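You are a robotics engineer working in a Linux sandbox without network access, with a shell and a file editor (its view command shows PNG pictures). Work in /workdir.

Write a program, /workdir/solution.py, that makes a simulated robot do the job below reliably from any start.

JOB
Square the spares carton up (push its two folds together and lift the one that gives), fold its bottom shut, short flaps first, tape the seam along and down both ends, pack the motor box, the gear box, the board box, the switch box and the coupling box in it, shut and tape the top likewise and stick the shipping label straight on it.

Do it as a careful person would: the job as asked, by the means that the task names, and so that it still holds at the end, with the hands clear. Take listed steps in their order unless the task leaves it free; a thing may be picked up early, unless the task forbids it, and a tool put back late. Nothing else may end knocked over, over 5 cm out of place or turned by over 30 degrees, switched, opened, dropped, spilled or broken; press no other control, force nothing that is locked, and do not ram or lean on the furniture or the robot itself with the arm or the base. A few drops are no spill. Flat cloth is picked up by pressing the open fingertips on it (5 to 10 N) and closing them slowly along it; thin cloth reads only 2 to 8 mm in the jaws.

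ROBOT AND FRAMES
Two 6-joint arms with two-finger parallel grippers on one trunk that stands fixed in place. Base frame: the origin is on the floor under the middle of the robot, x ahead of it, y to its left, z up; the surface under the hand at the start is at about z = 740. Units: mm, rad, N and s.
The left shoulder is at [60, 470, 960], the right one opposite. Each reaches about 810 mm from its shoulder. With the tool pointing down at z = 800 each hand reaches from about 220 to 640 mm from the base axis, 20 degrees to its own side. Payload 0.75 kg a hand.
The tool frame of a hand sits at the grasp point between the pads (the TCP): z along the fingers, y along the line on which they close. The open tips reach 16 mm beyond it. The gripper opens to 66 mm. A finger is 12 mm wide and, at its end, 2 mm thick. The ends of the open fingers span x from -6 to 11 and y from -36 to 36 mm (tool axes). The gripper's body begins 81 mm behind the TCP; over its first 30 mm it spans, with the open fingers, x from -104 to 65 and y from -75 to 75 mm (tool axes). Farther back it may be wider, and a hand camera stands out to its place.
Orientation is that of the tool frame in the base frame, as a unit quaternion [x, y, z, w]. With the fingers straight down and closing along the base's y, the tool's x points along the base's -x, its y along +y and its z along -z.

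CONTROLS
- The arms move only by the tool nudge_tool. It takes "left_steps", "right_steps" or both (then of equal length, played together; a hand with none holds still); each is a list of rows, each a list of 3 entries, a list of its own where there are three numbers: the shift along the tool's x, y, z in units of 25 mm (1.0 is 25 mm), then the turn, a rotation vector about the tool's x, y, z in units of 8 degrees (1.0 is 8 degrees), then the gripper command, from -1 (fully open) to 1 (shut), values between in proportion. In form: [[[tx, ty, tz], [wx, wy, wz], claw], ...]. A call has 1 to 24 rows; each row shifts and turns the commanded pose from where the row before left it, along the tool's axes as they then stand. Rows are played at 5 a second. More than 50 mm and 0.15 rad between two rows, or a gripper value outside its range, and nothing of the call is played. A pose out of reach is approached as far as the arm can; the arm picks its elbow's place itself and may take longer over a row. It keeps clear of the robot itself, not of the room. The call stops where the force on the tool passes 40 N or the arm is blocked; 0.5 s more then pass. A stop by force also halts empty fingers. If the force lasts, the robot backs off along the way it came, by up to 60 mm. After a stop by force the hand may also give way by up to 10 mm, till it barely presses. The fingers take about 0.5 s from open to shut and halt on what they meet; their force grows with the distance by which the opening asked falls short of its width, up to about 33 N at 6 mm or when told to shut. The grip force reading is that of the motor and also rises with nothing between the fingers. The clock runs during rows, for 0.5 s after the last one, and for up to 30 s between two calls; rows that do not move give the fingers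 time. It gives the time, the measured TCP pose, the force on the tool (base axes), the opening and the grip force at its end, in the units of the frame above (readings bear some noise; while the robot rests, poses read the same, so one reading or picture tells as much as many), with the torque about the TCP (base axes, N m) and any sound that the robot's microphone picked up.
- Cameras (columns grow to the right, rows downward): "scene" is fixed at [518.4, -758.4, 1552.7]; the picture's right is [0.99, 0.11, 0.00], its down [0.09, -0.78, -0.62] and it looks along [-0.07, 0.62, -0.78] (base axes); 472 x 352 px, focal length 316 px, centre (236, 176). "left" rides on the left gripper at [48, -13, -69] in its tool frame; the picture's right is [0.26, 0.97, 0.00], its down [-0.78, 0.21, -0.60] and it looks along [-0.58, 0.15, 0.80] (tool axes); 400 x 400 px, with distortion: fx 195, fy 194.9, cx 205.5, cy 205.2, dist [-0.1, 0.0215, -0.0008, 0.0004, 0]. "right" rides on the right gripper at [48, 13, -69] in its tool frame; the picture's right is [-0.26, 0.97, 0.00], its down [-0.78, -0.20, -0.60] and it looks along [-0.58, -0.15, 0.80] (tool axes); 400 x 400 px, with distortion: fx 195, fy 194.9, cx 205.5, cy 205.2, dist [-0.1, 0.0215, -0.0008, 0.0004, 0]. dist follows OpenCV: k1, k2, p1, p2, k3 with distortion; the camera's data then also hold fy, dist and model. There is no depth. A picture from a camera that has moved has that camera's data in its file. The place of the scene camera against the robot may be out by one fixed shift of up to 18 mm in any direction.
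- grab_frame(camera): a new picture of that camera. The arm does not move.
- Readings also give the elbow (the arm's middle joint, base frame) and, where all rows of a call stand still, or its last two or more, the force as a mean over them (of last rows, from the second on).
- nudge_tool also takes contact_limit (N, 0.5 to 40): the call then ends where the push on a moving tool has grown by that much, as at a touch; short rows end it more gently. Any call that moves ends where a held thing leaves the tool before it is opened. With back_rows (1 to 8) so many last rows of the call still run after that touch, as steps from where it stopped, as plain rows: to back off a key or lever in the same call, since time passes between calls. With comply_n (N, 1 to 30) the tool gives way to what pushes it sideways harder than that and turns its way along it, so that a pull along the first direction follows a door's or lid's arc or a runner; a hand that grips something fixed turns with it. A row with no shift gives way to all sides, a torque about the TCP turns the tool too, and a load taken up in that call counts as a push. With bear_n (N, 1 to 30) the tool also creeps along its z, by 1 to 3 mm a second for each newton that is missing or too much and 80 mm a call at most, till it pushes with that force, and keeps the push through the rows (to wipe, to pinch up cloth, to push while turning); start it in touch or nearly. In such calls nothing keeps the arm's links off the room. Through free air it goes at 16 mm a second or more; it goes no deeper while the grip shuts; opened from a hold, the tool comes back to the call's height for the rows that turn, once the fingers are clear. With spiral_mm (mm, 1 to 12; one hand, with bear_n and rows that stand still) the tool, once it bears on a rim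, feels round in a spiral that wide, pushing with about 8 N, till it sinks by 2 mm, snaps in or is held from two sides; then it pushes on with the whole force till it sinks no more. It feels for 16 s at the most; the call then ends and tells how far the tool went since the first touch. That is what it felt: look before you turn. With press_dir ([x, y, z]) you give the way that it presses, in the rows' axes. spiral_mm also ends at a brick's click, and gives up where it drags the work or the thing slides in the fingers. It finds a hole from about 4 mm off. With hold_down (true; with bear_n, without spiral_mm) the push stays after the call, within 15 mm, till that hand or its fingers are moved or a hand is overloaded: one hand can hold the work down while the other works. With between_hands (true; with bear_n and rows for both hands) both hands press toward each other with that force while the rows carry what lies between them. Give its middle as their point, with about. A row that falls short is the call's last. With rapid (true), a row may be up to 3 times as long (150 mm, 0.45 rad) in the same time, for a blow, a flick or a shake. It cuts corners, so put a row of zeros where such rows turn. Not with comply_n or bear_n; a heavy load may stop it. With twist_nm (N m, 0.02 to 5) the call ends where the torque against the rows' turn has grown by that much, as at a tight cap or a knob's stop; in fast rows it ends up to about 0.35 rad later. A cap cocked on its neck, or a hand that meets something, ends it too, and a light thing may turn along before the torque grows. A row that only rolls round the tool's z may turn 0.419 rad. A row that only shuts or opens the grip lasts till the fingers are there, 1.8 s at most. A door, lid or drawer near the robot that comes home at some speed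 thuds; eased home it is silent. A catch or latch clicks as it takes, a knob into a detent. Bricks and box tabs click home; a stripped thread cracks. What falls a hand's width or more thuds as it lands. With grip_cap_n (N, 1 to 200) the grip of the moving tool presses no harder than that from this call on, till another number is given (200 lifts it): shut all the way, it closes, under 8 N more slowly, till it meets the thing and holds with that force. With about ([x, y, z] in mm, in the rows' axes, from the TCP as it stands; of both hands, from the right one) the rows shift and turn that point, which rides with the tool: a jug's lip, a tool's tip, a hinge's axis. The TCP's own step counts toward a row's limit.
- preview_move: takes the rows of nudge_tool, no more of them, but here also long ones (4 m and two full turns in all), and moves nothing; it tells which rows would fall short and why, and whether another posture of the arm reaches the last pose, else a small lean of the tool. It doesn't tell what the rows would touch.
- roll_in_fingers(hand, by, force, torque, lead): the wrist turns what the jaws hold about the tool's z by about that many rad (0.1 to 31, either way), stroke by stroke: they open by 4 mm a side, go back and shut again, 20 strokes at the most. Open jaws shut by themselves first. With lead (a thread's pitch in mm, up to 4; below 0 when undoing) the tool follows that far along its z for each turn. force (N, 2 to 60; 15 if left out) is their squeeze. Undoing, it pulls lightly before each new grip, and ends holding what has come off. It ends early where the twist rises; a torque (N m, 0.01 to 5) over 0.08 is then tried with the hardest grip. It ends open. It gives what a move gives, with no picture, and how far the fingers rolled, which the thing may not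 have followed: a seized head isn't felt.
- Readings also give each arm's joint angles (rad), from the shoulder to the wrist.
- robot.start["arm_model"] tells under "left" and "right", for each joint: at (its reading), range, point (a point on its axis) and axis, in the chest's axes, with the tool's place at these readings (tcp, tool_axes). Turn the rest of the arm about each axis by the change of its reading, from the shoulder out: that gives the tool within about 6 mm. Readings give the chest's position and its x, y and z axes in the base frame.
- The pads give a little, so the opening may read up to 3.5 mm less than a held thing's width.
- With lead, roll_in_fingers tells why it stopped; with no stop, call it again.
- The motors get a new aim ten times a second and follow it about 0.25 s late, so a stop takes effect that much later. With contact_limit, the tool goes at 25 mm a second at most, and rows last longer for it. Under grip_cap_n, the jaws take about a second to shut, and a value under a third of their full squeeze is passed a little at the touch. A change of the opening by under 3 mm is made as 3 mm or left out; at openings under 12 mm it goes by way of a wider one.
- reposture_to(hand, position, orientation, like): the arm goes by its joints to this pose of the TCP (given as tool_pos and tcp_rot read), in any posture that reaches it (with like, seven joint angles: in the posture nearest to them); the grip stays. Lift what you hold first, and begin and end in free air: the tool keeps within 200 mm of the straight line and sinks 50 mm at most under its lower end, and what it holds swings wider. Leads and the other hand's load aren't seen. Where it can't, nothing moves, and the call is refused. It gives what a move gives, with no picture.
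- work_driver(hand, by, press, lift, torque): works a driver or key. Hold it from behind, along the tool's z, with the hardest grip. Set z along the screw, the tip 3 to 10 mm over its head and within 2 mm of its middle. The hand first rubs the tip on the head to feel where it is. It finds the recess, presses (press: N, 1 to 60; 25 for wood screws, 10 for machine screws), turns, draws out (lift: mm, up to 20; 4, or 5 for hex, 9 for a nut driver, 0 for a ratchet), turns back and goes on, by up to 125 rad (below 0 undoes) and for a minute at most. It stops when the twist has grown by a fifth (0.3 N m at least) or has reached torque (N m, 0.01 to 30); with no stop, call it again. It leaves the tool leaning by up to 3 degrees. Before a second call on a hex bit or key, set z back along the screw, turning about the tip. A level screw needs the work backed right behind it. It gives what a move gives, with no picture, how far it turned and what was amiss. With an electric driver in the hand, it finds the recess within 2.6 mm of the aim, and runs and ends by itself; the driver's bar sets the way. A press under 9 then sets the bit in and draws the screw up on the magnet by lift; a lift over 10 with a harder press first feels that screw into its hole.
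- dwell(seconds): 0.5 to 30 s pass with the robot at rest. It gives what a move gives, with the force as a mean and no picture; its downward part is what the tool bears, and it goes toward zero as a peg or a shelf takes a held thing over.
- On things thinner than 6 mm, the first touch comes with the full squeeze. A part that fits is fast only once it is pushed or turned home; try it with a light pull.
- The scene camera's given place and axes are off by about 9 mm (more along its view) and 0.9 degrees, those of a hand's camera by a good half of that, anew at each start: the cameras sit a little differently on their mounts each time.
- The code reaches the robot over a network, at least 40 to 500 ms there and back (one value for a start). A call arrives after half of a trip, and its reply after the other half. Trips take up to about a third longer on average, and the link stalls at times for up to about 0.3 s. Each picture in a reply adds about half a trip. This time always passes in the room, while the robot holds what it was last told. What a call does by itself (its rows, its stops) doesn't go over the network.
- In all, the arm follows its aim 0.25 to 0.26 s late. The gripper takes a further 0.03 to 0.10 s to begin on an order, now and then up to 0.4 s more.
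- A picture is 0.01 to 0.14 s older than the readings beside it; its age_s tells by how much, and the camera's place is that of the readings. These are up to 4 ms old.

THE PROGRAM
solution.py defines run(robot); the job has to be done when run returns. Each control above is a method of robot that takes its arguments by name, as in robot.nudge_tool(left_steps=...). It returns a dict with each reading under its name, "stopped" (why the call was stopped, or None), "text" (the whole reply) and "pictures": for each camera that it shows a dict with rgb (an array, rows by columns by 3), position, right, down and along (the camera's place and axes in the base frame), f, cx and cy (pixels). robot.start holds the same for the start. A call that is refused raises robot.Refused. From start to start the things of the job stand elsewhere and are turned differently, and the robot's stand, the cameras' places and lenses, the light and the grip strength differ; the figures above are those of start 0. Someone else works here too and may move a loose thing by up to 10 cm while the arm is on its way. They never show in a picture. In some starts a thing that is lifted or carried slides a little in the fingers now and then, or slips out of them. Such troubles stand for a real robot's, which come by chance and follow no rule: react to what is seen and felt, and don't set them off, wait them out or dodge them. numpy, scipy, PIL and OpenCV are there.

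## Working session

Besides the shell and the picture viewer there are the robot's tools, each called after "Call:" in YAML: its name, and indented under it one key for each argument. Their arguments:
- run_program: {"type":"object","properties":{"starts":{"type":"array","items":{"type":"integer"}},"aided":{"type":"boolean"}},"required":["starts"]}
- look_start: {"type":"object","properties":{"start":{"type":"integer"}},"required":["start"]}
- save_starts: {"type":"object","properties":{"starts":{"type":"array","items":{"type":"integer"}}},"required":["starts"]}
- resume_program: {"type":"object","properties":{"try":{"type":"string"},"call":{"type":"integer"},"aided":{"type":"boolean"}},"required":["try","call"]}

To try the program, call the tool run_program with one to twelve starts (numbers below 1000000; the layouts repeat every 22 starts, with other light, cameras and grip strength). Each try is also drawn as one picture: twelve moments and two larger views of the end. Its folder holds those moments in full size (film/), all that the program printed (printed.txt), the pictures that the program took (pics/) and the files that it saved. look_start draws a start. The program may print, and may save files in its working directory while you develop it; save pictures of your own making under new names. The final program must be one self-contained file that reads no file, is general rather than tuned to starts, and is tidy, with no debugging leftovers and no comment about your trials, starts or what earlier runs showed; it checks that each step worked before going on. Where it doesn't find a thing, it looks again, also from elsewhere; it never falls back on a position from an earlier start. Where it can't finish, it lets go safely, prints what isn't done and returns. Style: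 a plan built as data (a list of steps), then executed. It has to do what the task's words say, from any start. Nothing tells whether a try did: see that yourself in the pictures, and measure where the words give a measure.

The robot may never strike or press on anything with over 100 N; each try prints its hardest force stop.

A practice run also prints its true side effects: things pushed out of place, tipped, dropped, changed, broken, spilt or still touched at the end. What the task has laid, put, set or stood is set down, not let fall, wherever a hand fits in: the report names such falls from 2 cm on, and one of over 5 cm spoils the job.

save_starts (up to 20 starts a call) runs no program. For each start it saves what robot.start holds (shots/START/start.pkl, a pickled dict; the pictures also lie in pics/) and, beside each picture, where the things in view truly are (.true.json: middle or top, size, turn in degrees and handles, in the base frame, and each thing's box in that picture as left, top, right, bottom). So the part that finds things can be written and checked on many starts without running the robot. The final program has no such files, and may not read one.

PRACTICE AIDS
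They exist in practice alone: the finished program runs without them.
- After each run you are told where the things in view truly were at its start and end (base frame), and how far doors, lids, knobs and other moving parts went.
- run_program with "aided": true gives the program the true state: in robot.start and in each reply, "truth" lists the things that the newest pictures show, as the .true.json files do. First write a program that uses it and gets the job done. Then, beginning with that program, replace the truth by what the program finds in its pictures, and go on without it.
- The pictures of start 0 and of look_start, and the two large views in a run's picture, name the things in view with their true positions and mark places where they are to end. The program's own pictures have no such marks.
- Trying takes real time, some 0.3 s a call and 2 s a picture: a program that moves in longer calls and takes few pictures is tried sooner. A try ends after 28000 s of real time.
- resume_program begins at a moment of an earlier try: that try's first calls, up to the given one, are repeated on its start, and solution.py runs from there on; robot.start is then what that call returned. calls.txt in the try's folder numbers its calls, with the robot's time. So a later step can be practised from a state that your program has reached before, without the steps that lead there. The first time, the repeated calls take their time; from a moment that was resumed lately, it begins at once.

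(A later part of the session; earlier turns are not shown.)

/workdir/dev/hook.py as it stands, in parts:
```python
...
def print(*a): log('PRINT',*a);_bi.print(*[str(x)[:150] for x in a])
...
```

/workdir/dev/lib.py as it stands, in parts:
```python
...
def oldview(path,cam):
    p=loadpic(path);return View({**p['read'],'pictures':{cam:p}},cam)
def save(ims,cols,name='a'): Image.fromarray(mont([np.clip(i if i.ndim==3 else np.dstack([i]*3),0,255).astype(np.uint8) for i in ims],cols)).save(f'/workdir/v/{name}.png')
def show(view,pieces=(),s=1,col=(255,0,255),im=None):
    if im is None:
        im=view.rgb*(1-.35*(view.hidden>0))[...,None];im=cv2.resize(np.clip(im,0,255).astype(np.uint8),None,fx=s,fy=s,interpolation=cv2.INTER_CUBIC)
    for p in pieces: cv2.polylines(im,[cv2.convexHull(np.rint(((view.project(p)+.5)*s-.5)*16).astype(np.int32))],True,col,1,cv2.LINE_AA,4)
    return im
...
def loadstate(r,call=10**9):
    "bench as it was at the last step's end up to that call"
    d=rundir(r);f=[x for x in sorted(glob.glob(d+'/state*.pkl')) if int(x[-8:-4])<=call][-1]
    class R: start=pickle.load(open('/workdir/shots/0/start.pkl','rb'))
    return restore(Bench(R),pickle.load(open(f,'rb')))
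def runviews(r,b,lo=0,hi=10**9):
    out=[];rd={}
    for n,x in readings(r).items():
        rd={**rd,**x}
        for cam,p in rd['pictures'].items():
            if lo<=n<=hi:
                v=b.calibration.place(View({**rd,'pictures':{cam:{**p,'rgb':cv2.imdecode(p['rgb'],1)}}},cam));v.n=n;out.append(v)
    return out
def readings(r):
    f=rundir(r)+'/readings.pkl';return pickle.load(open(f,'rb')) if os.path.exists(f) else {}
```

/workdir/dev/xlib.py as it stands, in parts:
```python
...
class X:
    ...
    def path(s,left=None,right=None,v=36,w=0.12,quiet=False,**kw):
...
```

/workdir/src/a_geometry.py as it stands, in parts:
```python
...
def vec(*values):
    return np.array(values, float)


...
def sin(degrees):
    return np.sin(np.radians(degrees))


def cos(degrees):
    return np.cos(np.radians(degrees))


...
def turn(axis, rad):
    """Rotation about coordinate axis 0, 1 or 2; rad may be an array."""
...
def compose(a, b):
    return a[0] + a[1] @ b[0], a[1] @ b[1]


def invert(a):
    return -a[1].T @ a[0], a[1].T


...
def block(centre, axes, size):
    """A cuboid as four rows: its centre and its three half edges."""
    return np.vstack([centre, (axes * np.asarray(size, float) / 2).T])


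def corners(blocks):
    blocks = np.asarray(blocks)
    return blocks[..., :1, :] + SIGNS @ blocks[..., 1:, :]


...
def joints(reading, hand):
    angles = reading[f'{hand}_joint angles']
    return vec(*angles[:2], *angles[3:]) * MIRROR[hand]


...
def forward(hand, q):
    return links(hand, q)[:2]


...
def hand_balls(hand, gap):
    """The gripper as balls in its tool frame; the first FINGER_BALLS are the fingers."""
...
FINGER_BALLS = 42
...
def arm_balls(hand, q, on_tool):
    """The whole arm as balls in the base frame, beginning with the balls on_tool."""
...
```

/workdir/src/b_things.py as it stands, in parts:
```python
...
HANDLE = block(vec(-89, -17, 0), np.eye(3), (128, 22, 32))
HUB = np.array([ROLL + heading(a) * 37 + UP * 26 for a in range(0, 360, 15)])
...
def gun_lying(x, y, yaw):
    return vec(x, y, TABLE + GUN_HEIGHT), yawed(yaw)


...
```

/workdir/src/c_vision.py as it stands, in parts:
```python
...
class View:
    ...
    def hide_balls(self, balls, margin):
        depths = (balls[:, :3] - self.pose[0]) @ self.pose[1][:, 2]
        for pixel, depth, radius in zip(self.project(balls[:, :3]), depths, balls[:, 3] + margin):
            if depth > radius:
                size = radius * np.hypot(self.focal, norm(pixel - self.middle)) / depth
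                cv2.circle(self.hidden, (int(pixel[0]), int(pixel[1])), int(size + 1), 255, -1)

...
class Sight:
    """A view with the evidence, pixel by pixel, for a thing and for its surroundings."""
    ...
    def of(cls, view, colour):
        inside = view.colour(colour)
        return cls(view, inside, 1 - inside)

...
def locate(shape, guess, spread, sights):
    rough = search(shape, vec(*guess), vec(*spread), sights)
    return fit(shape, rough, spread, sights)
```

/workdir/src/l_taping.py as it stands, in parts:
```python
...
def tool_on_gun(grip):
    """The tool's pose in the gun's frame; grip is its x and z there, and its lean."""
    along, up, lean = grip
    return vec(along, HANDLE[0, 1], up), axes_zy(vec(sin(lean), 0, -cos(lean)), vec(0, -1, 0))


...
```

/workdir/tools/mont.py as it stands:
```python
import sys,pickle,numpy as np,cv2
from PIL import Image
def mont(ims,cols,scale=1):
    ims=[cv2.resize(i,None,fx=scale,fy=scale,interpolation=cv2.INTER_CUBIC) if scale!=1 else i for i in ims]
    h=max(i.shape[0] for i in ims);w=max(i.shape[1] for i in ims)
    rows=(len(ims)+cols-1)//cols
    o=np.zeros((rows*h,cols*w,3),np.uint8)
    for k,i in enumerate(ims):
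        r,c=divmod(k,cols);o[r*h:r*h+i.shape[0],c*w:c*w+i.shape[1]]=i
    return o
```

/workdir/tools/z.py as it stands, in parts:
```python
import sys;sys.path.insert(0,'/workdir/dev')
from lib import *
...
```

```bash
cd /workdir && dev/p 092 150 | grep -v "^#.*roll_tape" | cut -c1-125 | head -90
```

```text
/workdir/runs/092_start0
START 0
resumed; lags [array([ 0.6,  1.5, -2.1]), array([-1.4,  1.3,  1.5])]
== t () call 249 t468
   cpu 0 site [ 452.6 -194.1  119.6]
MARK 249
== take the tape gun () call 249 t468
#252 t476 take_gun:2114 | r lag(0,1,0) r0 g66.1 F(0,0,0) est(5,-2,-1) rd8
#253 t477 settle:1166 take_gun:2115 | r lag(2,-1,0) r0 g66.1 F(0,0,0) est(2,-1,1) rd5
#254 t479 grip:1159 take_gun:2116 | r lag(1,-2,0) r1 g21.8 F(0,0,0) est(-1,0,1) rd2
#255 t481 take_gun:2120 | r lag(2,-2,1) r1 g21.8 F(0,0,4) est(1,0,4) rd15
#256 t483 take_gun:2122 | r lag(2,0,2) r1 g21.8 F(0,0,0) est(-1,0,0) rd12
   cpu 0 site [ 452.6 -194.1  119.6]
MARK 256
== t () call 256 t483
   cpu 0 site [ 452.6 -194.1  119.6]
MARK 258
== tape the bottom () call 258 t483
    snap 262 true roller (-175,-46,65) psi 69 | model (-176,-4,66) psi 69 est [-0.2 -0.7 -1.4] |  [384, -250, 876] y-55.0 t90
    snap 264 true roller (-171,-46,-7) psi 83 | model (-170,-4,-5) psi 83 est [ 0.3 -1.4 -1.8] |  [384, -250, 876] y-55.0 t90
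    snap 266 true roller (-160,-47,-41) psi 85 | model (-159,-4,-40) psi 85 est [ 0.1 -2.  -1.4] |  [384, -250, 876] y-55.0 t
    snap 268 true roller (-160,-47,-42) psi 85 | model (-159,-4,-41) psi 85 est [ 0.2 -1.7 -1.2] |  [384, -250, 876] y-55.0 t
    snap 271 true roller (-142,-44,-49) psi 85 | model (-131,-3,-46) psi 89 est [ 3.5 -3.  -2.1] |  [384, -250, 876] y-55.0 t
    snap 273 true roller (-142,-40,-42) psi 85 | model (-128,-1,-38) psi 89 est [ 3.3 -2.  -1.2] |  [384, -250, 876] y-55.0 t
    snap 275 true roller (-143,-42,-29) psi 84 | model (-128,-2,-25) psi 89 est [ 3.1 -2.5 -1.4] |  [384, -250, 876] y-55.0 t
    snap 277 true roller (-142,-40,-18) psi 85 | model (-127,-1,-14) psi 89 est [ 3.2 -2.  -0.9] |  [384, -250, 876] y-55.0 t
    snap 279 true roller (-157,-46,-13) psi 85 | model (-153,-5,-10) psi 87 est [ 0.2 -0.1 -0.6] |  [384, -250, 876] y-55.0 t
    snap 281 true roller (-157,-38,-50) psi 85 | model (-154,6,-47) psi 86 est [-0.1 -1.8  0.8] |  [384, -250, 876] y-55.0 t9
    snap 284 true roller (-141,-35,-47) psi 85 | model (-130,4,-42) psi 89 est [ 3.1 -2.6 -2.2] |  [384, -250, 876] y-55.0 t9
    snap 286 true roller (-142,-35,-38) psi 85 | model (-128,5,-33) psi 89 est [ 3.  -2.1 -0.5] |  [384, -250, 876] y-55.0 t9
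    snap 288 true roller (-142,-34,-28) psi 84 | model (-127,5,-22) psi 89 est [ 3.  -1.4  0. ] |  [384, -250, 876] y-55.0 t9
    snap 290 true roller (-142,-33,-15) psi 84 | model (-128,6,-10) psi 89 est [ 3.  -2.1 -0.5] |  [384, -250, 876] y-55.0 t9
    snap 292 true roller (-158,-39,-11) psi 85 | model (-154,4,-6) psi 86 est [ 0.1 -0.9 -1.2] |  [384, -250, 876] y-55.0 t90
    snap 294 true roller (-159,-56,-49) psi 84 | model (-154,-15,-42) psi 86 est [ 0.5  1.3 -0.6] |  [384, -250, 876] y-55.0 
    snap 297 true roller (-142,-51,-51) psi 85 | model (-131,-10,-46) psi 89 est [ 3.4 -1.5 -1.5] |  [384, -250, 876] y-55.0 
    snap 299 true roller (-143,-49,-43) psi 84 | model (-129,-9,-36) psi 89 est [ 3.2 -1.5 -0.9] |  [384, -250, 876] y-55.0 t
    snap 301 true roller (-140,-49,-30) psi 85 | model (-128,-9,-25) psi 89 est [ 3.1 -1.8 -0.7] |  [384, -250, 876] y-55.0 t
    snap 303 true roller (-142,-51,-18) psi 85 | model (-128,-10,-12) psi 89 est [ 2.9 -1.9 -0.7] |  [384, -250, 876] y-55.0 
    snap 305 true roller (-161,-53,-13) psi 84 | model (-156,-12,-8) psi 86 est [ 0.2 -0.5 -0.3] |  [384, -250, 876] y-55.0 t
    snap 307 true roller (-159,-29,-51) psi 85 | model (-155,14,-46) psi 86 est [0.2 0.6 1.4] |  [384, -250, 876] y-55.0 t90
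    snap 310 true roller (-142,-26,-50) psi 85 | model (-131,15,-43) psi 89 est [ 3.3 -1.4 -1.2] |  [384, -250, 876] y-55.0 t
    snap 312 true roller (-140,-23,-40) psi 85 | model (-129,18,-35) psi 89 est [ 3.2 -1.9 -0.6] |  [384, -250, 876] y-55.0 t
    snap 314 true roller (-142,-23,-29) psi 84 | model (-127,18,-23) psi 89 est [ 3.  -2.  -0.6] |  [384, -250, 876] y-55.0 t
    snap 316 true roller (-141,-22,-17) psi 85 | model (-128,18,-10) psi 89 est [ 2.9 -2.  -0.6] |  [384, -250, 876] y-55.0 t
    snap 318 true roller (-162,-28,-12) psi 84 | model (-157,16,-6) psi 86 est [ 0.3 -1.2 -1.1] |  [384, -250, 876] y-55.0 t9
    snap 320 true roller (-157,-63,-47) psi 84 | model (-153,-18,-41) psi 86 est [ 0.  -1.7 -1.1] |  [384, -250, 876] y-55.0 
    snap 323 true roller (-142,-65,-52) psi 86 | model (-131,-24,-45) psi 89 est [ 3.2 -2.1 -1.6] |  [384, -250, 876] y-55.0 
    snap 325 true roller (-141,-62,-44) psi 86 | model (-130,-22,-37) psi 89 est [ 3.1 -2.   0.2] |  [384, -250, 876] y-55.0 
    snap 327 true roller (-142,-64,-31) psi 85 | model (-129,-23,-24) psi 89 est [ 3.1 -1.2 -0. ] |  [384, -250, 876] y-55.0 
    snap 329 true roller (-142,-64,-19) psi 85 | model (-129,-23,-13) psi 89 est [ 3.1 -1.2 -0.2] |  [384, -250, 876] y-55.0 
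    snap 331 true roller (-163,-67,-16) psi 84 | model (-157,-24,-9) psi 86 est [ 0.1 -1.  -0.3] |  [384, -250, 876] y-55.0 t
    snap 333 true roller (-163,-23,-53) psi 85 | model (-159,21,-47) psi 86 est [0.6 0.7 1.1] |  [384, -250, 876] y-55.0 t90
    snap 336 true roller (-141,-18,-49) psi 85 | model (-129,24,-41) psi 89 est [ 3.2 -3.  -1.9] |  [384, -250, 876] y-55.0 t
    snap 338 true roller (-139,-16,-41) psi 85 | model (-127,25,-33) psi 89 est [ 3.1 -1.9 -0. ] |  [384, -250, 876] y-55.0 t
    snap 340 true roller (-140,-18,-29) psi 85 | model (-127,26,-22) psi 89 est [ 3.2 -2.  -0.2] |  [384, -250, 876] y-55.0 t
    snap 342 true roller (-140,-15,-17) psi 85 | model (-127,26,-8) psi 89 est [ 2.9 -2.6 -0.6] |  [384, -250, 876] y-55.0 t9
    snap 344 true roller (-157,-20,-12) psi 85 | model (-152,25,-5) psi 86 est [ 0.  -1.3 -1. ] |  [384, -250, 876] y-55.0 t9
    snap 346 true roller (-158,-74,-49) psi 84 | model (-151,-30,-41) psi 86 est [ 0.1 -0.6 -0.5] |  [384, -250, 876] y-55.0 
    snap 349 true roller (-142,-72,-53) psi 85 | model (-131,-31,-44) psi 89 est [ 3.2 -2.7 -1.5] |  [384, -250, 876] y-55.0 
    snap 351 true roller (-142,-73,-44) psi 85 | model (-129,-30,-34) psi 89 est [ 3.  -1.6 -1. ] |  [384, -250, 876] y-55.0 
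    snap 353 true roller (-142,-73,-32) psi 85 | model (-129,-29,-23) psi 89 est [ 3.1 -1.7 -1.1] |  [384, -250, 876] y-55.0 
    snap 355 true roller (-142,-73,-20) psi 85 | model (-128,-29,-12) psi 89 est [ 3.1 -1.4 -0.5] |  [384, -250, 876] y-55.0 
    snap 357 true roller (-162,-74,-16) psi 84 | model (-156,-30,-7) psi 86 est [ 0.2 -1.2 -2. ] |  [384, -250, 876] y-55.0 t
PRINT trouble in "tape the bottom": the tape does not stick
   cpu 1 site [ 452.6 -194.1  119.6]
MARK 357
PRINT not done: tape the bottom; put the tape gun back; t
```

```bash
cd /workdir && python - <<'E'
import sys;sys.path.insert(0,'/workdir/dev')
from lib import *
R=readings('092');ims=[]
for n,box,s in((251,None,1.6),(257,None,1.6),(258,(130,230,310,352),5),(262,(190,40,350,190),4)):
    for c,p in R[n]['pictures'].items():
        im=cv2.imdecode(p['rgb'],1)
        if box: im=im[box[1]:box[3],box[0]:box[2]]
        im=cv2.resize(im,None,fx=s,fy=s,interpolation=cv2.INTER_CUBIC);cv2.putText(im,f'{n} {c}',(4,16),0,.55,(255,255,0),1);ims.append(im)
save(ims,2)
for n in (251,257,258): print([t for t in R[n]['truth'] if 'gun' in t['name']])
E
```

```text
[{'name': 'red tape gun', 'centre': [524.0, -646.0, 769.0], 'size': [307.0, 125.0, 58.0], 'yaw': 10.0, 'tilt': 0, 'foot_top_z': [740.0, 798.0], 'handles': [[435.0, -679.0, 769.0]]}]
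[{'name': 'red tape gun', 'centre': [527.0, -646.0, 875.0], 'size': [307.0, 125.0, 58.0], 'yaw': 11.0, 'tilt': 14, 'foot_top_z': [809.0, 940.0], 'handles': [[441.0, -679.0, 897.0]]}]
[{'name': 'red tape gun', 'centre': [527.0, -646.0, 875.0], 'size': [307.0, 125.0, 58.0], 'yaw': 11.0, 'tilt': 14, 'foot_top_z': [809.0, 940.0], 'handles': [[441.0, -680.0, 898.0]]}]
```

View /workdir/v/a.png

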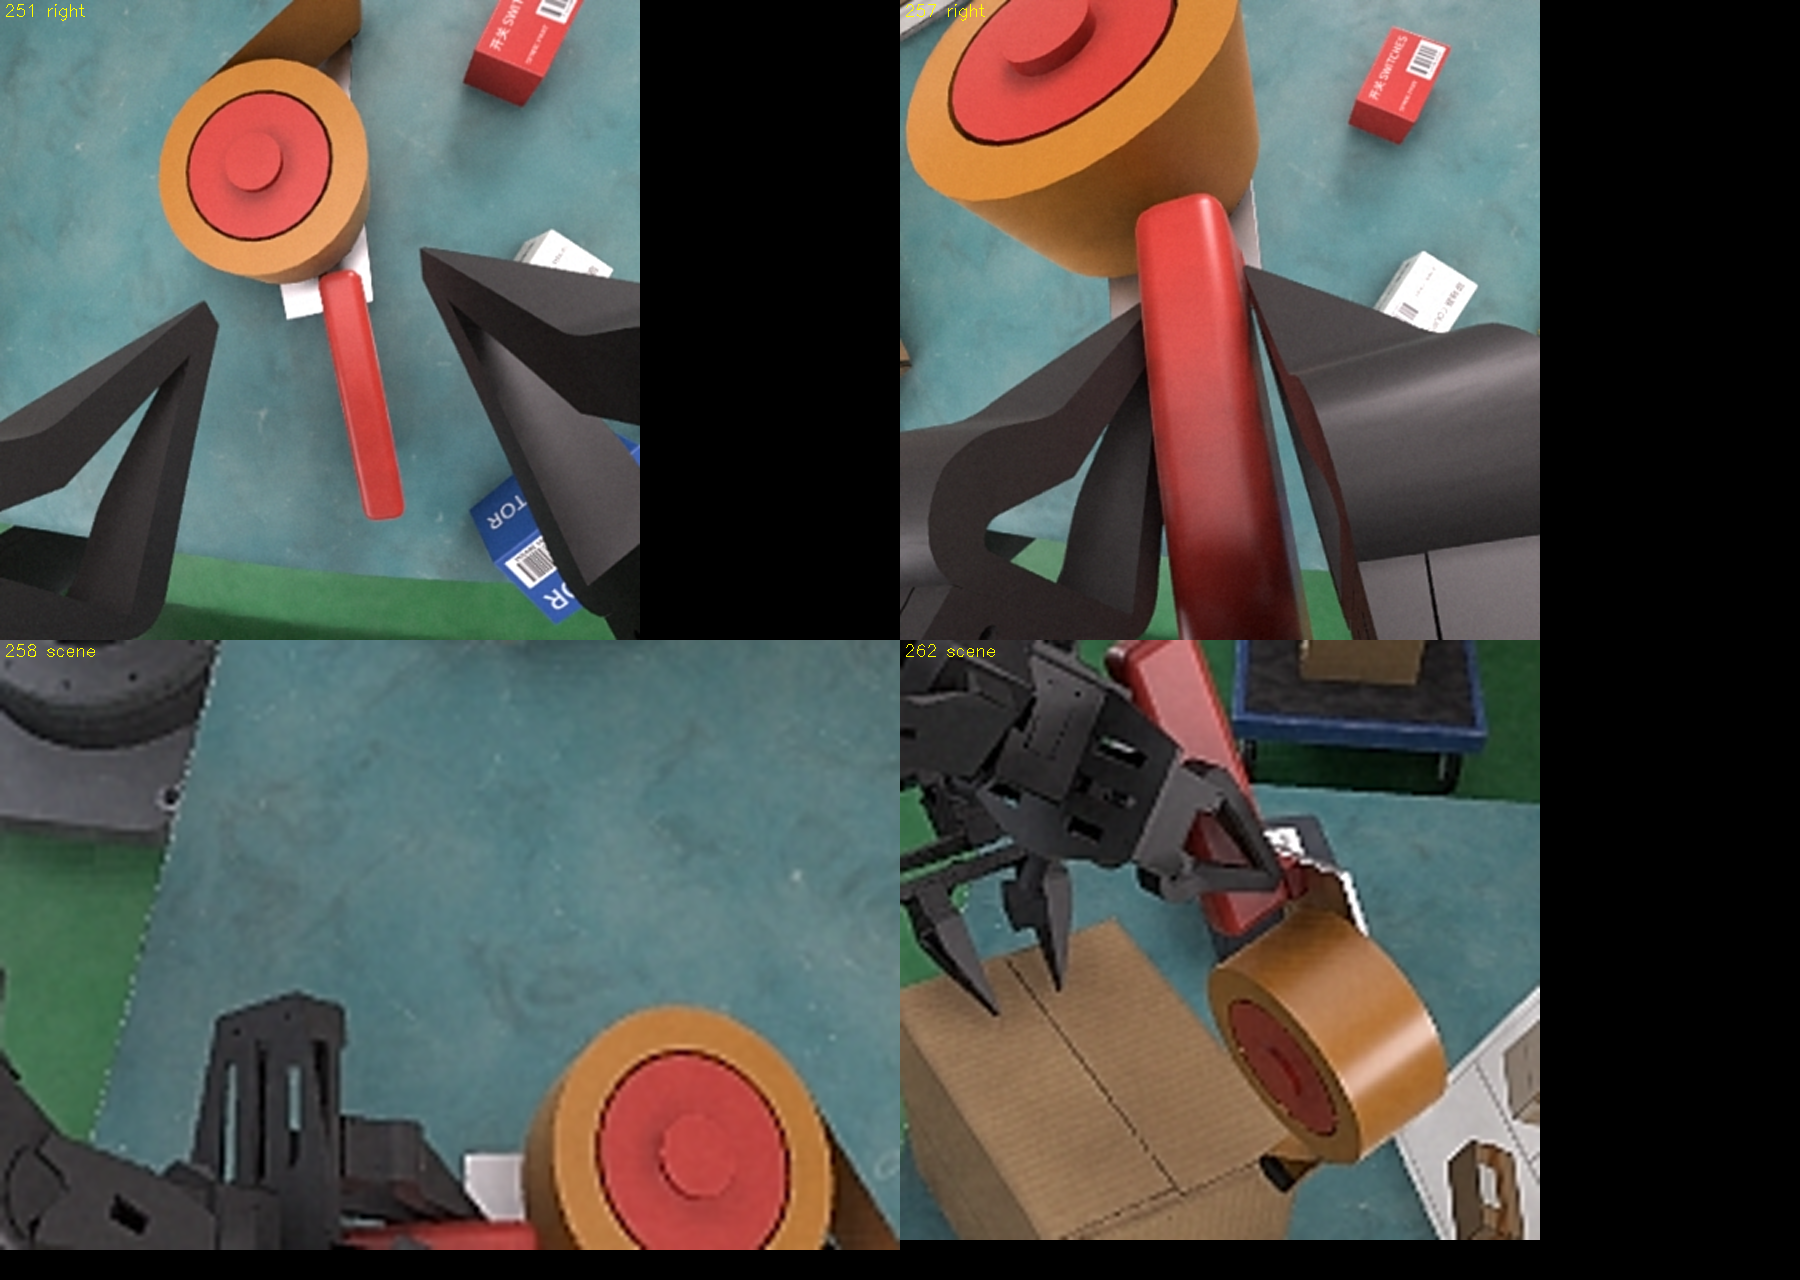

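```bash
cd /workdir && cat src/c_vision.py dev/lib.py
```

```text
# ------------------------------------------------------------------ vision

class View:
    """A picture freed of lens distortion, with its camera's pose and its colour measures."""

    def __init__(self, reply, camera, shrink=1):
        picture, self.camera = reply['pictures'][camera], camera
        self.joints = {hand: joints(reply, hand) for hand in HANDS}
        self.gaps = {hand: reply[f'{hand}_finger_gap'] for hand in HANDS}
        rgb = picture['rgb'].astype(np.float32)
        self.focal, self.middle = picture['f'], vec(picture['cx'], picture['cy']) - 0.5
        self.hidden = np.zeros(rgb.shape[:2], np.uint8)
        if picture.get('dist') is not None:
            lens = np.array([[self.focal, 0, self.middle[0]], [0, picture['fy'], self.middle[1]],
                             [0, 0, 1]])
            half = 240 // shrink
            self.focal, self.middle = self.focal / shrink, vec(half, half)
            ideal = np.array([[self.focal, 0, half], [0, self.focal, half], [0, 0, 1.0]])
            maps = cv2.initUndistortRectifyMap(lens, vec(*picture['dist']), None, ideal,
                                               (2 * half, 2 * half), cv2.CV_32FC1)
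            rgb = cv2.remap(cv2.blur(rgb, (2 * shrink - 1,) * 2), *maps, cv2.INTER_LINEAR)
            self.hidden = cv2.remap(self.hidden, *maps, cv2.INTER_LINEAR, borderValue=255)
        axes = np.column_stack([picture['right'], picture['down'], picture['along']])
        self.pose = vec(*picture['position']), Rotation.from_matrix(axes).as_matrix()
        self.rgb, self.border, self.colours = rgb, self.hidden.copy(), {}
        red, green, blue = np.moveaxis(cv2.GaussianBlur(rgb, (0, 0), 0.6) + 6, 2, 0)
        self.red, self.blue, self.light = np.log(red / green), np.log(blue / green), green

    def project(self, points):
        local = (points - self.pose[0]) @ self.pose[1]
        pixels = self.middle + self.focal * local[..., :2] / np.maximum(local[..., 2:], 1)
        return np.clip(pixels, -5000, 5000)

    def sample(self, image, pixels, outside=0.0):
        return map_coordinates(image, [pixels[..., 1], pixels[..., 0]], float, 1, cval=outside)

    def stencil(self, pieces):
        """The window that convex pieces, given by their corners, show in, and their mask in it."""
        pixels = self.project(np.vstack(pieces))
        size = self.hidden.shape[::-1]
        low = np.clip(pixels.min(0), 0, np.subtract(size, 1)).astype(int)
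        high = np.clip(pixels.max(0) + 2, low + 1, size).astype(int)
        mask = np.zeros((high - low)[::-1], np.uint8)
        pixels, first = np.rint((pixels - low) * 16).astype(np.int32), 0
        for piece in pieces:
            cv2.fillConvexPoly(mask, cv2.convexHull(pixels[first:first + len(piece)]), 1, shift=4)
            first += len(piece)
        return np.s_[low[1]:high[1], low[0]:high[0]], mask

    def draw(self, pieces):
        picture = np.zeros_like(self.hidden)
        window, mask = self.stencil(pieces)
        picture[window] = mask
        return picture

    def hide_balls(self, balls, margin):
        depths = (balls[:, :3] - self.pose[0]) @ self.pose[1][:, 2]
        for pixel, depth, radius in zip(self.project(balls[:, :3]), depths, balls[:, 3] + margin):
            if depth > radius:
                size = radius * np.hypot(self.focal, norm(pixel - self.middle)) / depth
                cv2.circle(self.hidden, (int(pixel[0]), int(pixel[1])), int(size + 1), 255, -1)

    def hide_pieces(self, pieces, margin):
        self.hidden |= 255 * cv2.dilate(self.draw(pieces), np.ones((2 * margin + 1,) * 2))

    def colour(self, name):
        """How much each pixel has the named colour, from 0 to 1."""
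        if name not in self.colours:
            self.colours[name] = self.measure(name)
        return self.colours[name]

    def measure(self, name):
        red, blue = self.red, self.blue
        if name == 'brown':
            return ramp(red - blue, 0.14, 0.3) * ramp(red, -0.02, 0.08) * ramp(blue, -0.04, -0.14)
        if name == 'card':
            return self.colour('brown') * ramp(red - blue, 1.0, 0.85)
        if name == 'tape':
            return ramp(red - blue, 0.75, 0.9) * ramp(red, 0.2, 0.3) * ramp(blue, -0.3, -0.4)
        if name == 'yellow':
            return ramp(blue, -0.15, -0.3) * ramp(red, -0.12, -0.04) * ramp(red + blue / 3, 0.07, 0)
        if name == 'red':
            return ramp(red, 0.16, 0.32) * ramp(red + 2 * blue, -0.05, 0.1)
        teal = (red < -0.18) & (np.abs(blue - 0.02) < 0.14) & (self.hidden == 0)
        tint, level = (np.median(blue[teal]), np.median(self.light[teal])) if teal.any() else (0, 150)
        if name == 'table':
            return ramp(red, -0.08, -0.17) * ramp(np.abs(blue - tint), 0.15, 0.08)
        if name == 'blue':
            return ramp(blue - tint, 0.08, 0.17) * ramp(blue - red, 0.2, 0.35)
        if name == 'green':
            return ramp(blue - tint, -0.07, -0.15) * ramp(red, -0.1, -0.2)
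        if name == 'dark':
            return ramp(self.light / level, 0.75, 0.55) * ramp(np.hypot(red, blue), 0.35, 0.25)
        plain = ramp(np.hypot(red, blue), 0.22, 0.12)
        if name == 'pale':
            return plain * ramp(self.light / level, 0.4, 0.55)
        return plain * ramp(self.light / level, 0.85, 1.1)


@dataclass
class Sight:
    """A view with the evidence, pixel by pixel, for a thing and for its surroundings."""
    view: View
    inside: np.ndarray
    outside: np.ndarray

    @classmethod
    def of(cls, view, colour):
        inside = view.colour(colour)
        return cls(view, inside, 1 - inside)

    def __post_init__(self):
        self.evidence = ((self.inside - self.outside) * (self.view.hidden == 0)).astype(np.float32)

    def cover(self, pieces):
        """Pixels of the thing that the pieces cover, less those of its surroundings."""
        window, mask = self.view.stencil(pieces)
        return float((self.evidence[window] * mask).sum())

    def outline(self, pieces):
        """Points on the silhouette, as weights of the pieces' corners, and their normals."""
        view, first, weights, normals = self.view, 0, [], []
        pixels = view.project(np.vstack(pieces))
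        for piece in pieces:
            flat = pixels[first:first + len(piece)].astype(np.float32)
            hull = cv2.convexHull(flat, returnPoints=False)[:, 0] + first
            first += len(piece)
            for i, j in zip(hull, np.roll(hull, -1)):
                edge = pixels[j] - pixels[i]
                count = int(min(norm(edge) / 3 + 0.5, 150))
                if count:
                    rows = np.zeros((count, len(pixels)))
                    rows[:, j] = (np.arange(count) + 0.5) / count
                    rows[:, i] = 1 - rows[:, j]
                    weights.append(rows)
                    normals.append(np.tile(unit([edge[1], -edge[0]]), (count, 1)))
        if not weights:
            return np.zeros((0, len(pixels))), np.zeros((0, 2))
        weights, normals = np.vstack(weights), np.vstack(normals)
        points = weights @ pixels
        free = view.sample(view.draw(pieces), points + 2 * normals, 1) < 0.1
        for step in (-3, 3):
            free &= view.sample(view.hidden, points + step * normals, 1) == 0
        return weights[free], normals[free]

    def trace(self, pieces, reach):
        """Outline points with the picture's edge within reach pixels, and the count of all."""
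        view = self.view
        weights, normals = self.outline(pieces)
        points = weights @ view.project(np.vstack(pieces))
        steps = np.arange(-reach - 3, reach + 3.1, 0.5)
        lines = points[:, None] + steps[:, None] * normals[:, None]
        seen = view.sample(view.hidden, lines, 1) == 0
        inside, outside = (uniform_filter1d(view.sample(image, lines) * seen, 5)
                           for image in (self.inside, self.outside))
        merit = np.minimum(inside[:, 2:-10], outside[:, 10:-2])
        merit = np.minimum(merit, 0.8) + 0.2 * (inside[:, 4:-8] + outside[:, 8:-4])
        best = (merit - 0.3 * np.abs(steps[6:-6]) / reach).argmax(1)
        found = merit[np.arange(len(best)), best] > 0.7
        points = (points + steps[6 + best][:, None] * normals)[found]
        weights, normals, total = weights[found], normals[found], len(found)
        lines = points[:, None] + np.arange(-3, 3.1, 0.5)[:, None] * normals[:, None]
        colours = np.stack([view.sample(view.rgb[..., c], lines) for c in range(3)], -1)
        colours -= 0.85 * colours.mean(-1, keepdims=True)
        inner, outer = colours[:, :2].mean(1), colours[:, -2:].mean(1)
        contrast = (inner - outer) / (((inner - outer) ** 2).sum(1, keepdims=True) + 1)
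        share = np.einsum('nsc,nc->ns', colours[:, 2:-2] - outer[:, None], contrast)
        offsets = np.clip(share, 0, 1).sum(1) * 0.5 - 2.25
        return weights, normals, (points * normals).sum(1) + offsets, total


@dataclass
class Match:
    """Fitted values, with their information matrix and the outline points that agree."""
    values: np.ndarray
    information: np.ndarray
    agreeing: int
    total: int

    def good(self, share, count):
        return self.agreeing >= max(count, share * self.total)


def search(shape, guess, spread, sights, rounds=12, crowd=48):
    """Values near guess at which shape(values) covers most of the thing and least else."""
    random = np.random.default_rng(0)
    mean, scatter = np.zeros(len(guess)), np.eye(len(guess))
    for _ in range(rounds):
        tries = random.multivariate_normal(mean, scatter, crowd)
        shapes = [shape(guess + z * spread) for z in tries]
        merit = [sum(sight.cover(pieces) for sight in sights) - 2 * z @ z
                 for pieces, z in zip(shapes, tries)]
        best = tries[np.argsort(merit)[-crowd // 6:]]
        scatter = 0.3 * scatter + 0.7 * (best - mean).T @ (best - mean) / len(best)
        mean = best.mean(0)
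    return guess + mean * spread


def fit(shape, guess, spread, sights, reaches=(8, 4, 3, 2)):
    """Move the silhouette of shape(values) onto the edges in the pictures."""
    guess, spread = vec(*guess), vec(*spread)
    z = np.zeros(len(guess))
    for reach in reaches:
        traces = [sight.trace(shape(guess + z * spread), reach) for sight in sights]

        def errors(at):
            points = np.vstack(shape(guess + at * spread))
            return np.concatenate([(weights @ sight.view.project(points) * normals).sum(1) - aims
                                   for sight, (weights, normals, aims, _) in zip(sights, traces)])

        for scale in (reach, reach / 2, reach / 4, reach / 5):
            error = errors(z)
            slope = np.column_stack([(errors(z + dz) - error) * 1e3
                                     for dz in np.eye(len(z)) / 1e3])
            trusted = slope.T / (1 + (error / scale) ** 2)
            z = z - np.linalg.solve(trusted @ slope + np.eye(len(z)), trusted @ error + z)
    return Match(guess + z * spread, trusted @ slope / np.outer(spread, spread),
                 int((np.abs(errors(z)) < 1.2).sum()), sum(trace[3] for trace in traces))


def locate(shape, guess, spread, sights):
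    rough = search(shape, vec(*guess), vec(*spread), sights)
    return fit(shape, rough, spread, sights)
"loads src/*.py into one namespace for offline tests"
import glob,sys,json,os,pickle,time
sys.path[:0]=['/workdir/tools']
for _f in sorted(glob.glob('/workdir/src/*.py')): exec(compile(open(_f).read(),_f,'exec'),globals())
from PIL import Image
from mont import mont
np.set_printoptions(precision=1,suppress=True,linewidth=200)
def loadpic(path):
    path=path.replace('.png','').replace('.json','');d=json.load(open(path+'.json'));d['rgb']=np.array(Image.open(path+'.png').convert('RGB'));return d
def oldview(path,cam):
    p=loadpic(path);return View({**p['read'],'pictures':{cam:p}},cam)
def save(ims,cols,name='a'): Image.fromarray(mont([np.clip(i if i.ndim==3 else np.dstack([i]*3),0,255).astype(np.uint8) for i in ims],cols)).save(f'/workdir/v/{name}.png')
def show(view,pieces=(),s=1,col=(255,0,255),im=None):
    if im is None:
        im=view.rgb*(1-.35*(view.hidden>0))[...,None];im=cv2.resize(np.clip(im,0,255).astype(np.uint8),None,fx=s,fy=s,interpolation=cv2.INTER_CUBIC)
    for p in pieces: cv2.polylines(im,[cv2.convexHull(np.rint(((view.project(p)+.5)*s-.5)*16).astype(np.int32))],True,col,1,cv2.LINE_AA,4)
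    return im
def chart(b,extra=(),s=2):
    "top view of a bench: robot at the bottom"
    im=np.dstack([b.clear*60,(b.depth>0)*70+b.clear*60,b.clear*90]).astype(np.uint8);im=cv2.resize(im,None,fx=s,fy=s,interpolation=cv2.INTER_NEAREST)
    px=lambda c:((c[:,:2]-GRID[0,0])/CELL*s)[:,::-1].astype(np.int32)
    for B,col in((b.loose(),(255,255,0)),(list(extra),(255,0,255))):
        for c in (corners(B) if B else []): cv2.polylines(im,[cv2.convexHull(px(c))],True,col,1)
    for h in HANDS: cv2.circle(im,tuple(map(int,px(SHOULDER[h][None])[0])),int(585/CELL*s),(255,255,255),1)
    return im[::-1,::-1][:,40*s:]
def rundir(r): return sorted(glob.glob(f'/workdir/runs/{r}*'))[-1] if not os.path.isdir(f'/workdir/runs/{r}') else f'/workdir/runs/{r}'
def restore(b,state):
    st=dict(state);b.truth=st.pop('truth',None)
    b.calibration.__dict__.update(st.pop('calibration'))
    for h,a in st.pop('arms').items(): b.arms[h].__dict__.update(a)
    c=st.pop('carton');b.carton=c and Carton(**c);b.__dict__.update(st);return b
def loadstate(r,call=10**9):
    "bench as it was at the last step's end up to that call"
    d=rundir(r);f=[x for x in sorted(glob.glob(d+'/state*.pkl')) if int(x[-8:-4])<=call][-1]
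    class R: start=pickle.load(open('/workdir/shots/0/start.pkl','rb'))
    return restore(Bench(R),pickle.load(open(f,'rb')))
def runviews(r,b,lo=0,hi=10**9):
    out=[];rd={}
    for n,x in readings(r).items():
        rd={**rd,**x}
        for cam,p in rd['pictures'].items():
            if lo<=n<=hi:
                v=b.calibration.place(View({**rd,'pictures':{cam:{**p,'rgb':cv2.imdecode(p['rgb'],1)}}},cam));v.n=n;out.append(v)
    return out
def readings(r):
    f=rundir(r)+'/readings.pkl';return pickle.load(open(f,'rb')) if os.path.exists(f) else {}
```

```bash
cd /workdir && cat > /tmp/t40.py <<'E'
import sys;sys.path.insert(0,'/workdir/dev')
from lib import *
b=loadstate('092',258);R=readings('092')
v=runviews('092',b,257,257)[0];tool=forward('right',v.joints['right']+b.calibration.offset['right'])
v.hide_balls(arm_balls('right',v.joints['right']+b.calibration.offset['right'],hand_balls('right',22))[:FINGER_BALLS],0)
FRONT=block(vec(-65,-17,0),np.eye(3),(80,22,32))
def pose(x):
    g=compose(tool,invert(tool_on_gun(x[:3])));return compose(g,(vec(0,x[3],0),turn(2,np.radians(x[4]))))
def shape(x):
    p=pose(x);return [p[0]+q@p[1].T for q in (corners(FRONT),HUB)]
ims=[]
for g0 in (37,48,55):
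  m=locate(shape,(-48,-3,g0,0,0),(6,4,6,1,1.5),[Sight.of(v,'red')]);print(m.values,m.agreeing,m.total,np.diag(np.linalg.inv(m.information+np.eye(5)*.01))**.5)
p=pose(m.values);print(p[0],p[0]+p[1]@HANDLE[0],np.degrees(np.arcsin(p[1][2,0])))
save([show(v,shape(m.values),2)],1)
E
python /tmp/t40.py
```

```text
[-51.5  -3.5  51.7   1.7   2.6] 101 142 [0.5 0.4 0.2 0.1 0.2]
[-51.6  -3.3  51.6   1.6   2.7] 104 145 [0.5 0.4 0.2 0.2 0.2]
[-51.1  -3.8  51.8   1.7   2.3] 101 143 [0.5 0.5 0.2 0.2 0.2]
[ 532.2 -642.   872.2] [ 452.3 -678.7  893.7] -14.083500700918346
```

View /workdir/v/a.png

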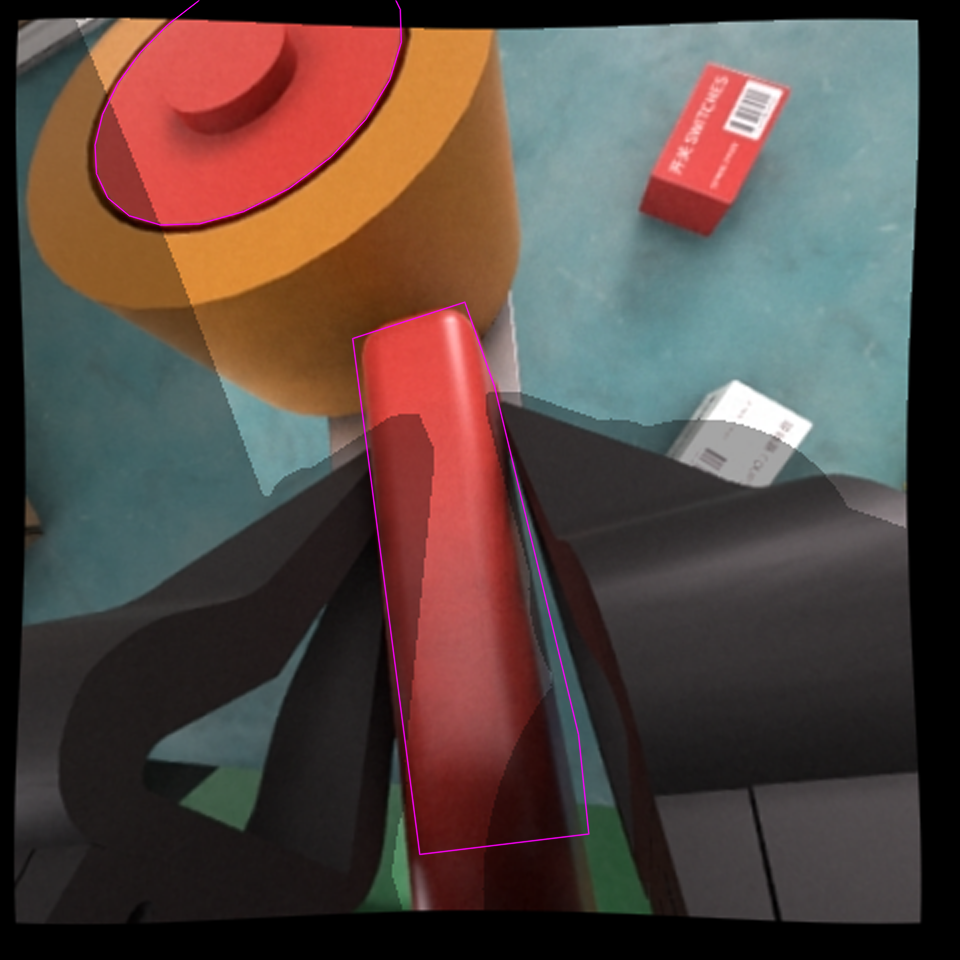

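```bash
cd /workdir && cat > /tmp/t40.py <<'E'
import sys;sys.path.insert(0,'/workdir/dev')
from lib import *
b=loadstate('092',258);R=readings('092')
v=runviews('092',b,257,257)[0];tool=forward('right',v.joints['right']+b.calibration.offset['right'])
v.hidden=v.border.copy()
def pose(x):
    g=compose(tool,invert(tool_on_gun(x[:3])));return compose(g,(vec(0,x[3],0),turn(2,np.radians(x[4]))))
for r in (3,5,7,9):
 for x0 in (-153,-120):
  H=np.array([(x,-17+s*(11-r+r*cos(a)),t*(16-r+r*sin(a))) for x in (x0,-25) for s in(-1,1) for t in(-1,1) for a in (0,45,90)])
  def shape(x):
    p=pose(x);return [p[0]+q@p[1].T for q in (H,HUB)]
  for sp in (1,.01):
    m=locate(shape,(-50,-3,48,0,0),(6,4,6,sp,2),[Sight.of(v,'red')]);print(r,x0,m.values,m.agreeing,m.total)
print(b.gun,gun_lying(*b.gun)[0]+gun_lying(*b.gun)[1]@HANDLE[0])
E
python /tmp/t40.py; grep -n "hidden\|hide_" src/d_calibration.py
```

```text
3 -153 [-56.1   1.1  49.5   3.3  -0.2] 187 311
3 -153 [-53.3  -0.8  49.1   0.   -1.8] 184 302
3 -120 [-54.4  -0.7  50.4   3.2   0.4] 185 314
3 -120 [-51.7  -1.9  49.5  -0.   -1.5] 184 311
5 -153 [-53.6  -1.2  50.6   3.3   0.1] 191 303
5 -153 [-49.7  -4.   50.7  -0.   -1.5] 164 296
5 -120 [-52.5  -2.1  51.    3.3   0.4] 191 311
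5 -120 [-49.3  -4.2  50.8   0.   -1.4] 170 310
7 -153 [-51.   -3.4  51.5   3.    0.2] 218 297
7 -153 [-45.3  -7.3  52.5  -0.   -1.2] 184 283
7 -120 [-50.9  -3.5  51.6   3.    0.4] 225 313
7 -120 [-45.5  -7.1  52.4  -0.   -1.2] 193 309
9 -153 [-49.4  -5.   52.3   2.6   0.2] 213 291
9 -153 [-44.9  -7.9  52.9  -0.   -1.1] 188 279
9 -120 [-49.3  -5.   52.3   2.6   0.2] 228 310
9 -120 [-44.9  -7.9  52.9  -0.   -1.1] 199 307
[ 528.2 -643.9   11.2] [ 444.2 -677.9  769. ]
78:        view.pose, view.hidden, view.colours = self.camera(view), view.border.copy(), {}
85:                view.hide_pieces([position + piece @ axes.T for piece in pieces], 5 * doubt)
87:                view.hide_balls(arm_balls(hand, q, hand_balls(hand, gap)), 5 * doubt)
95:        merged.pose, merged.hidden = self.told[hand], merged.border
```

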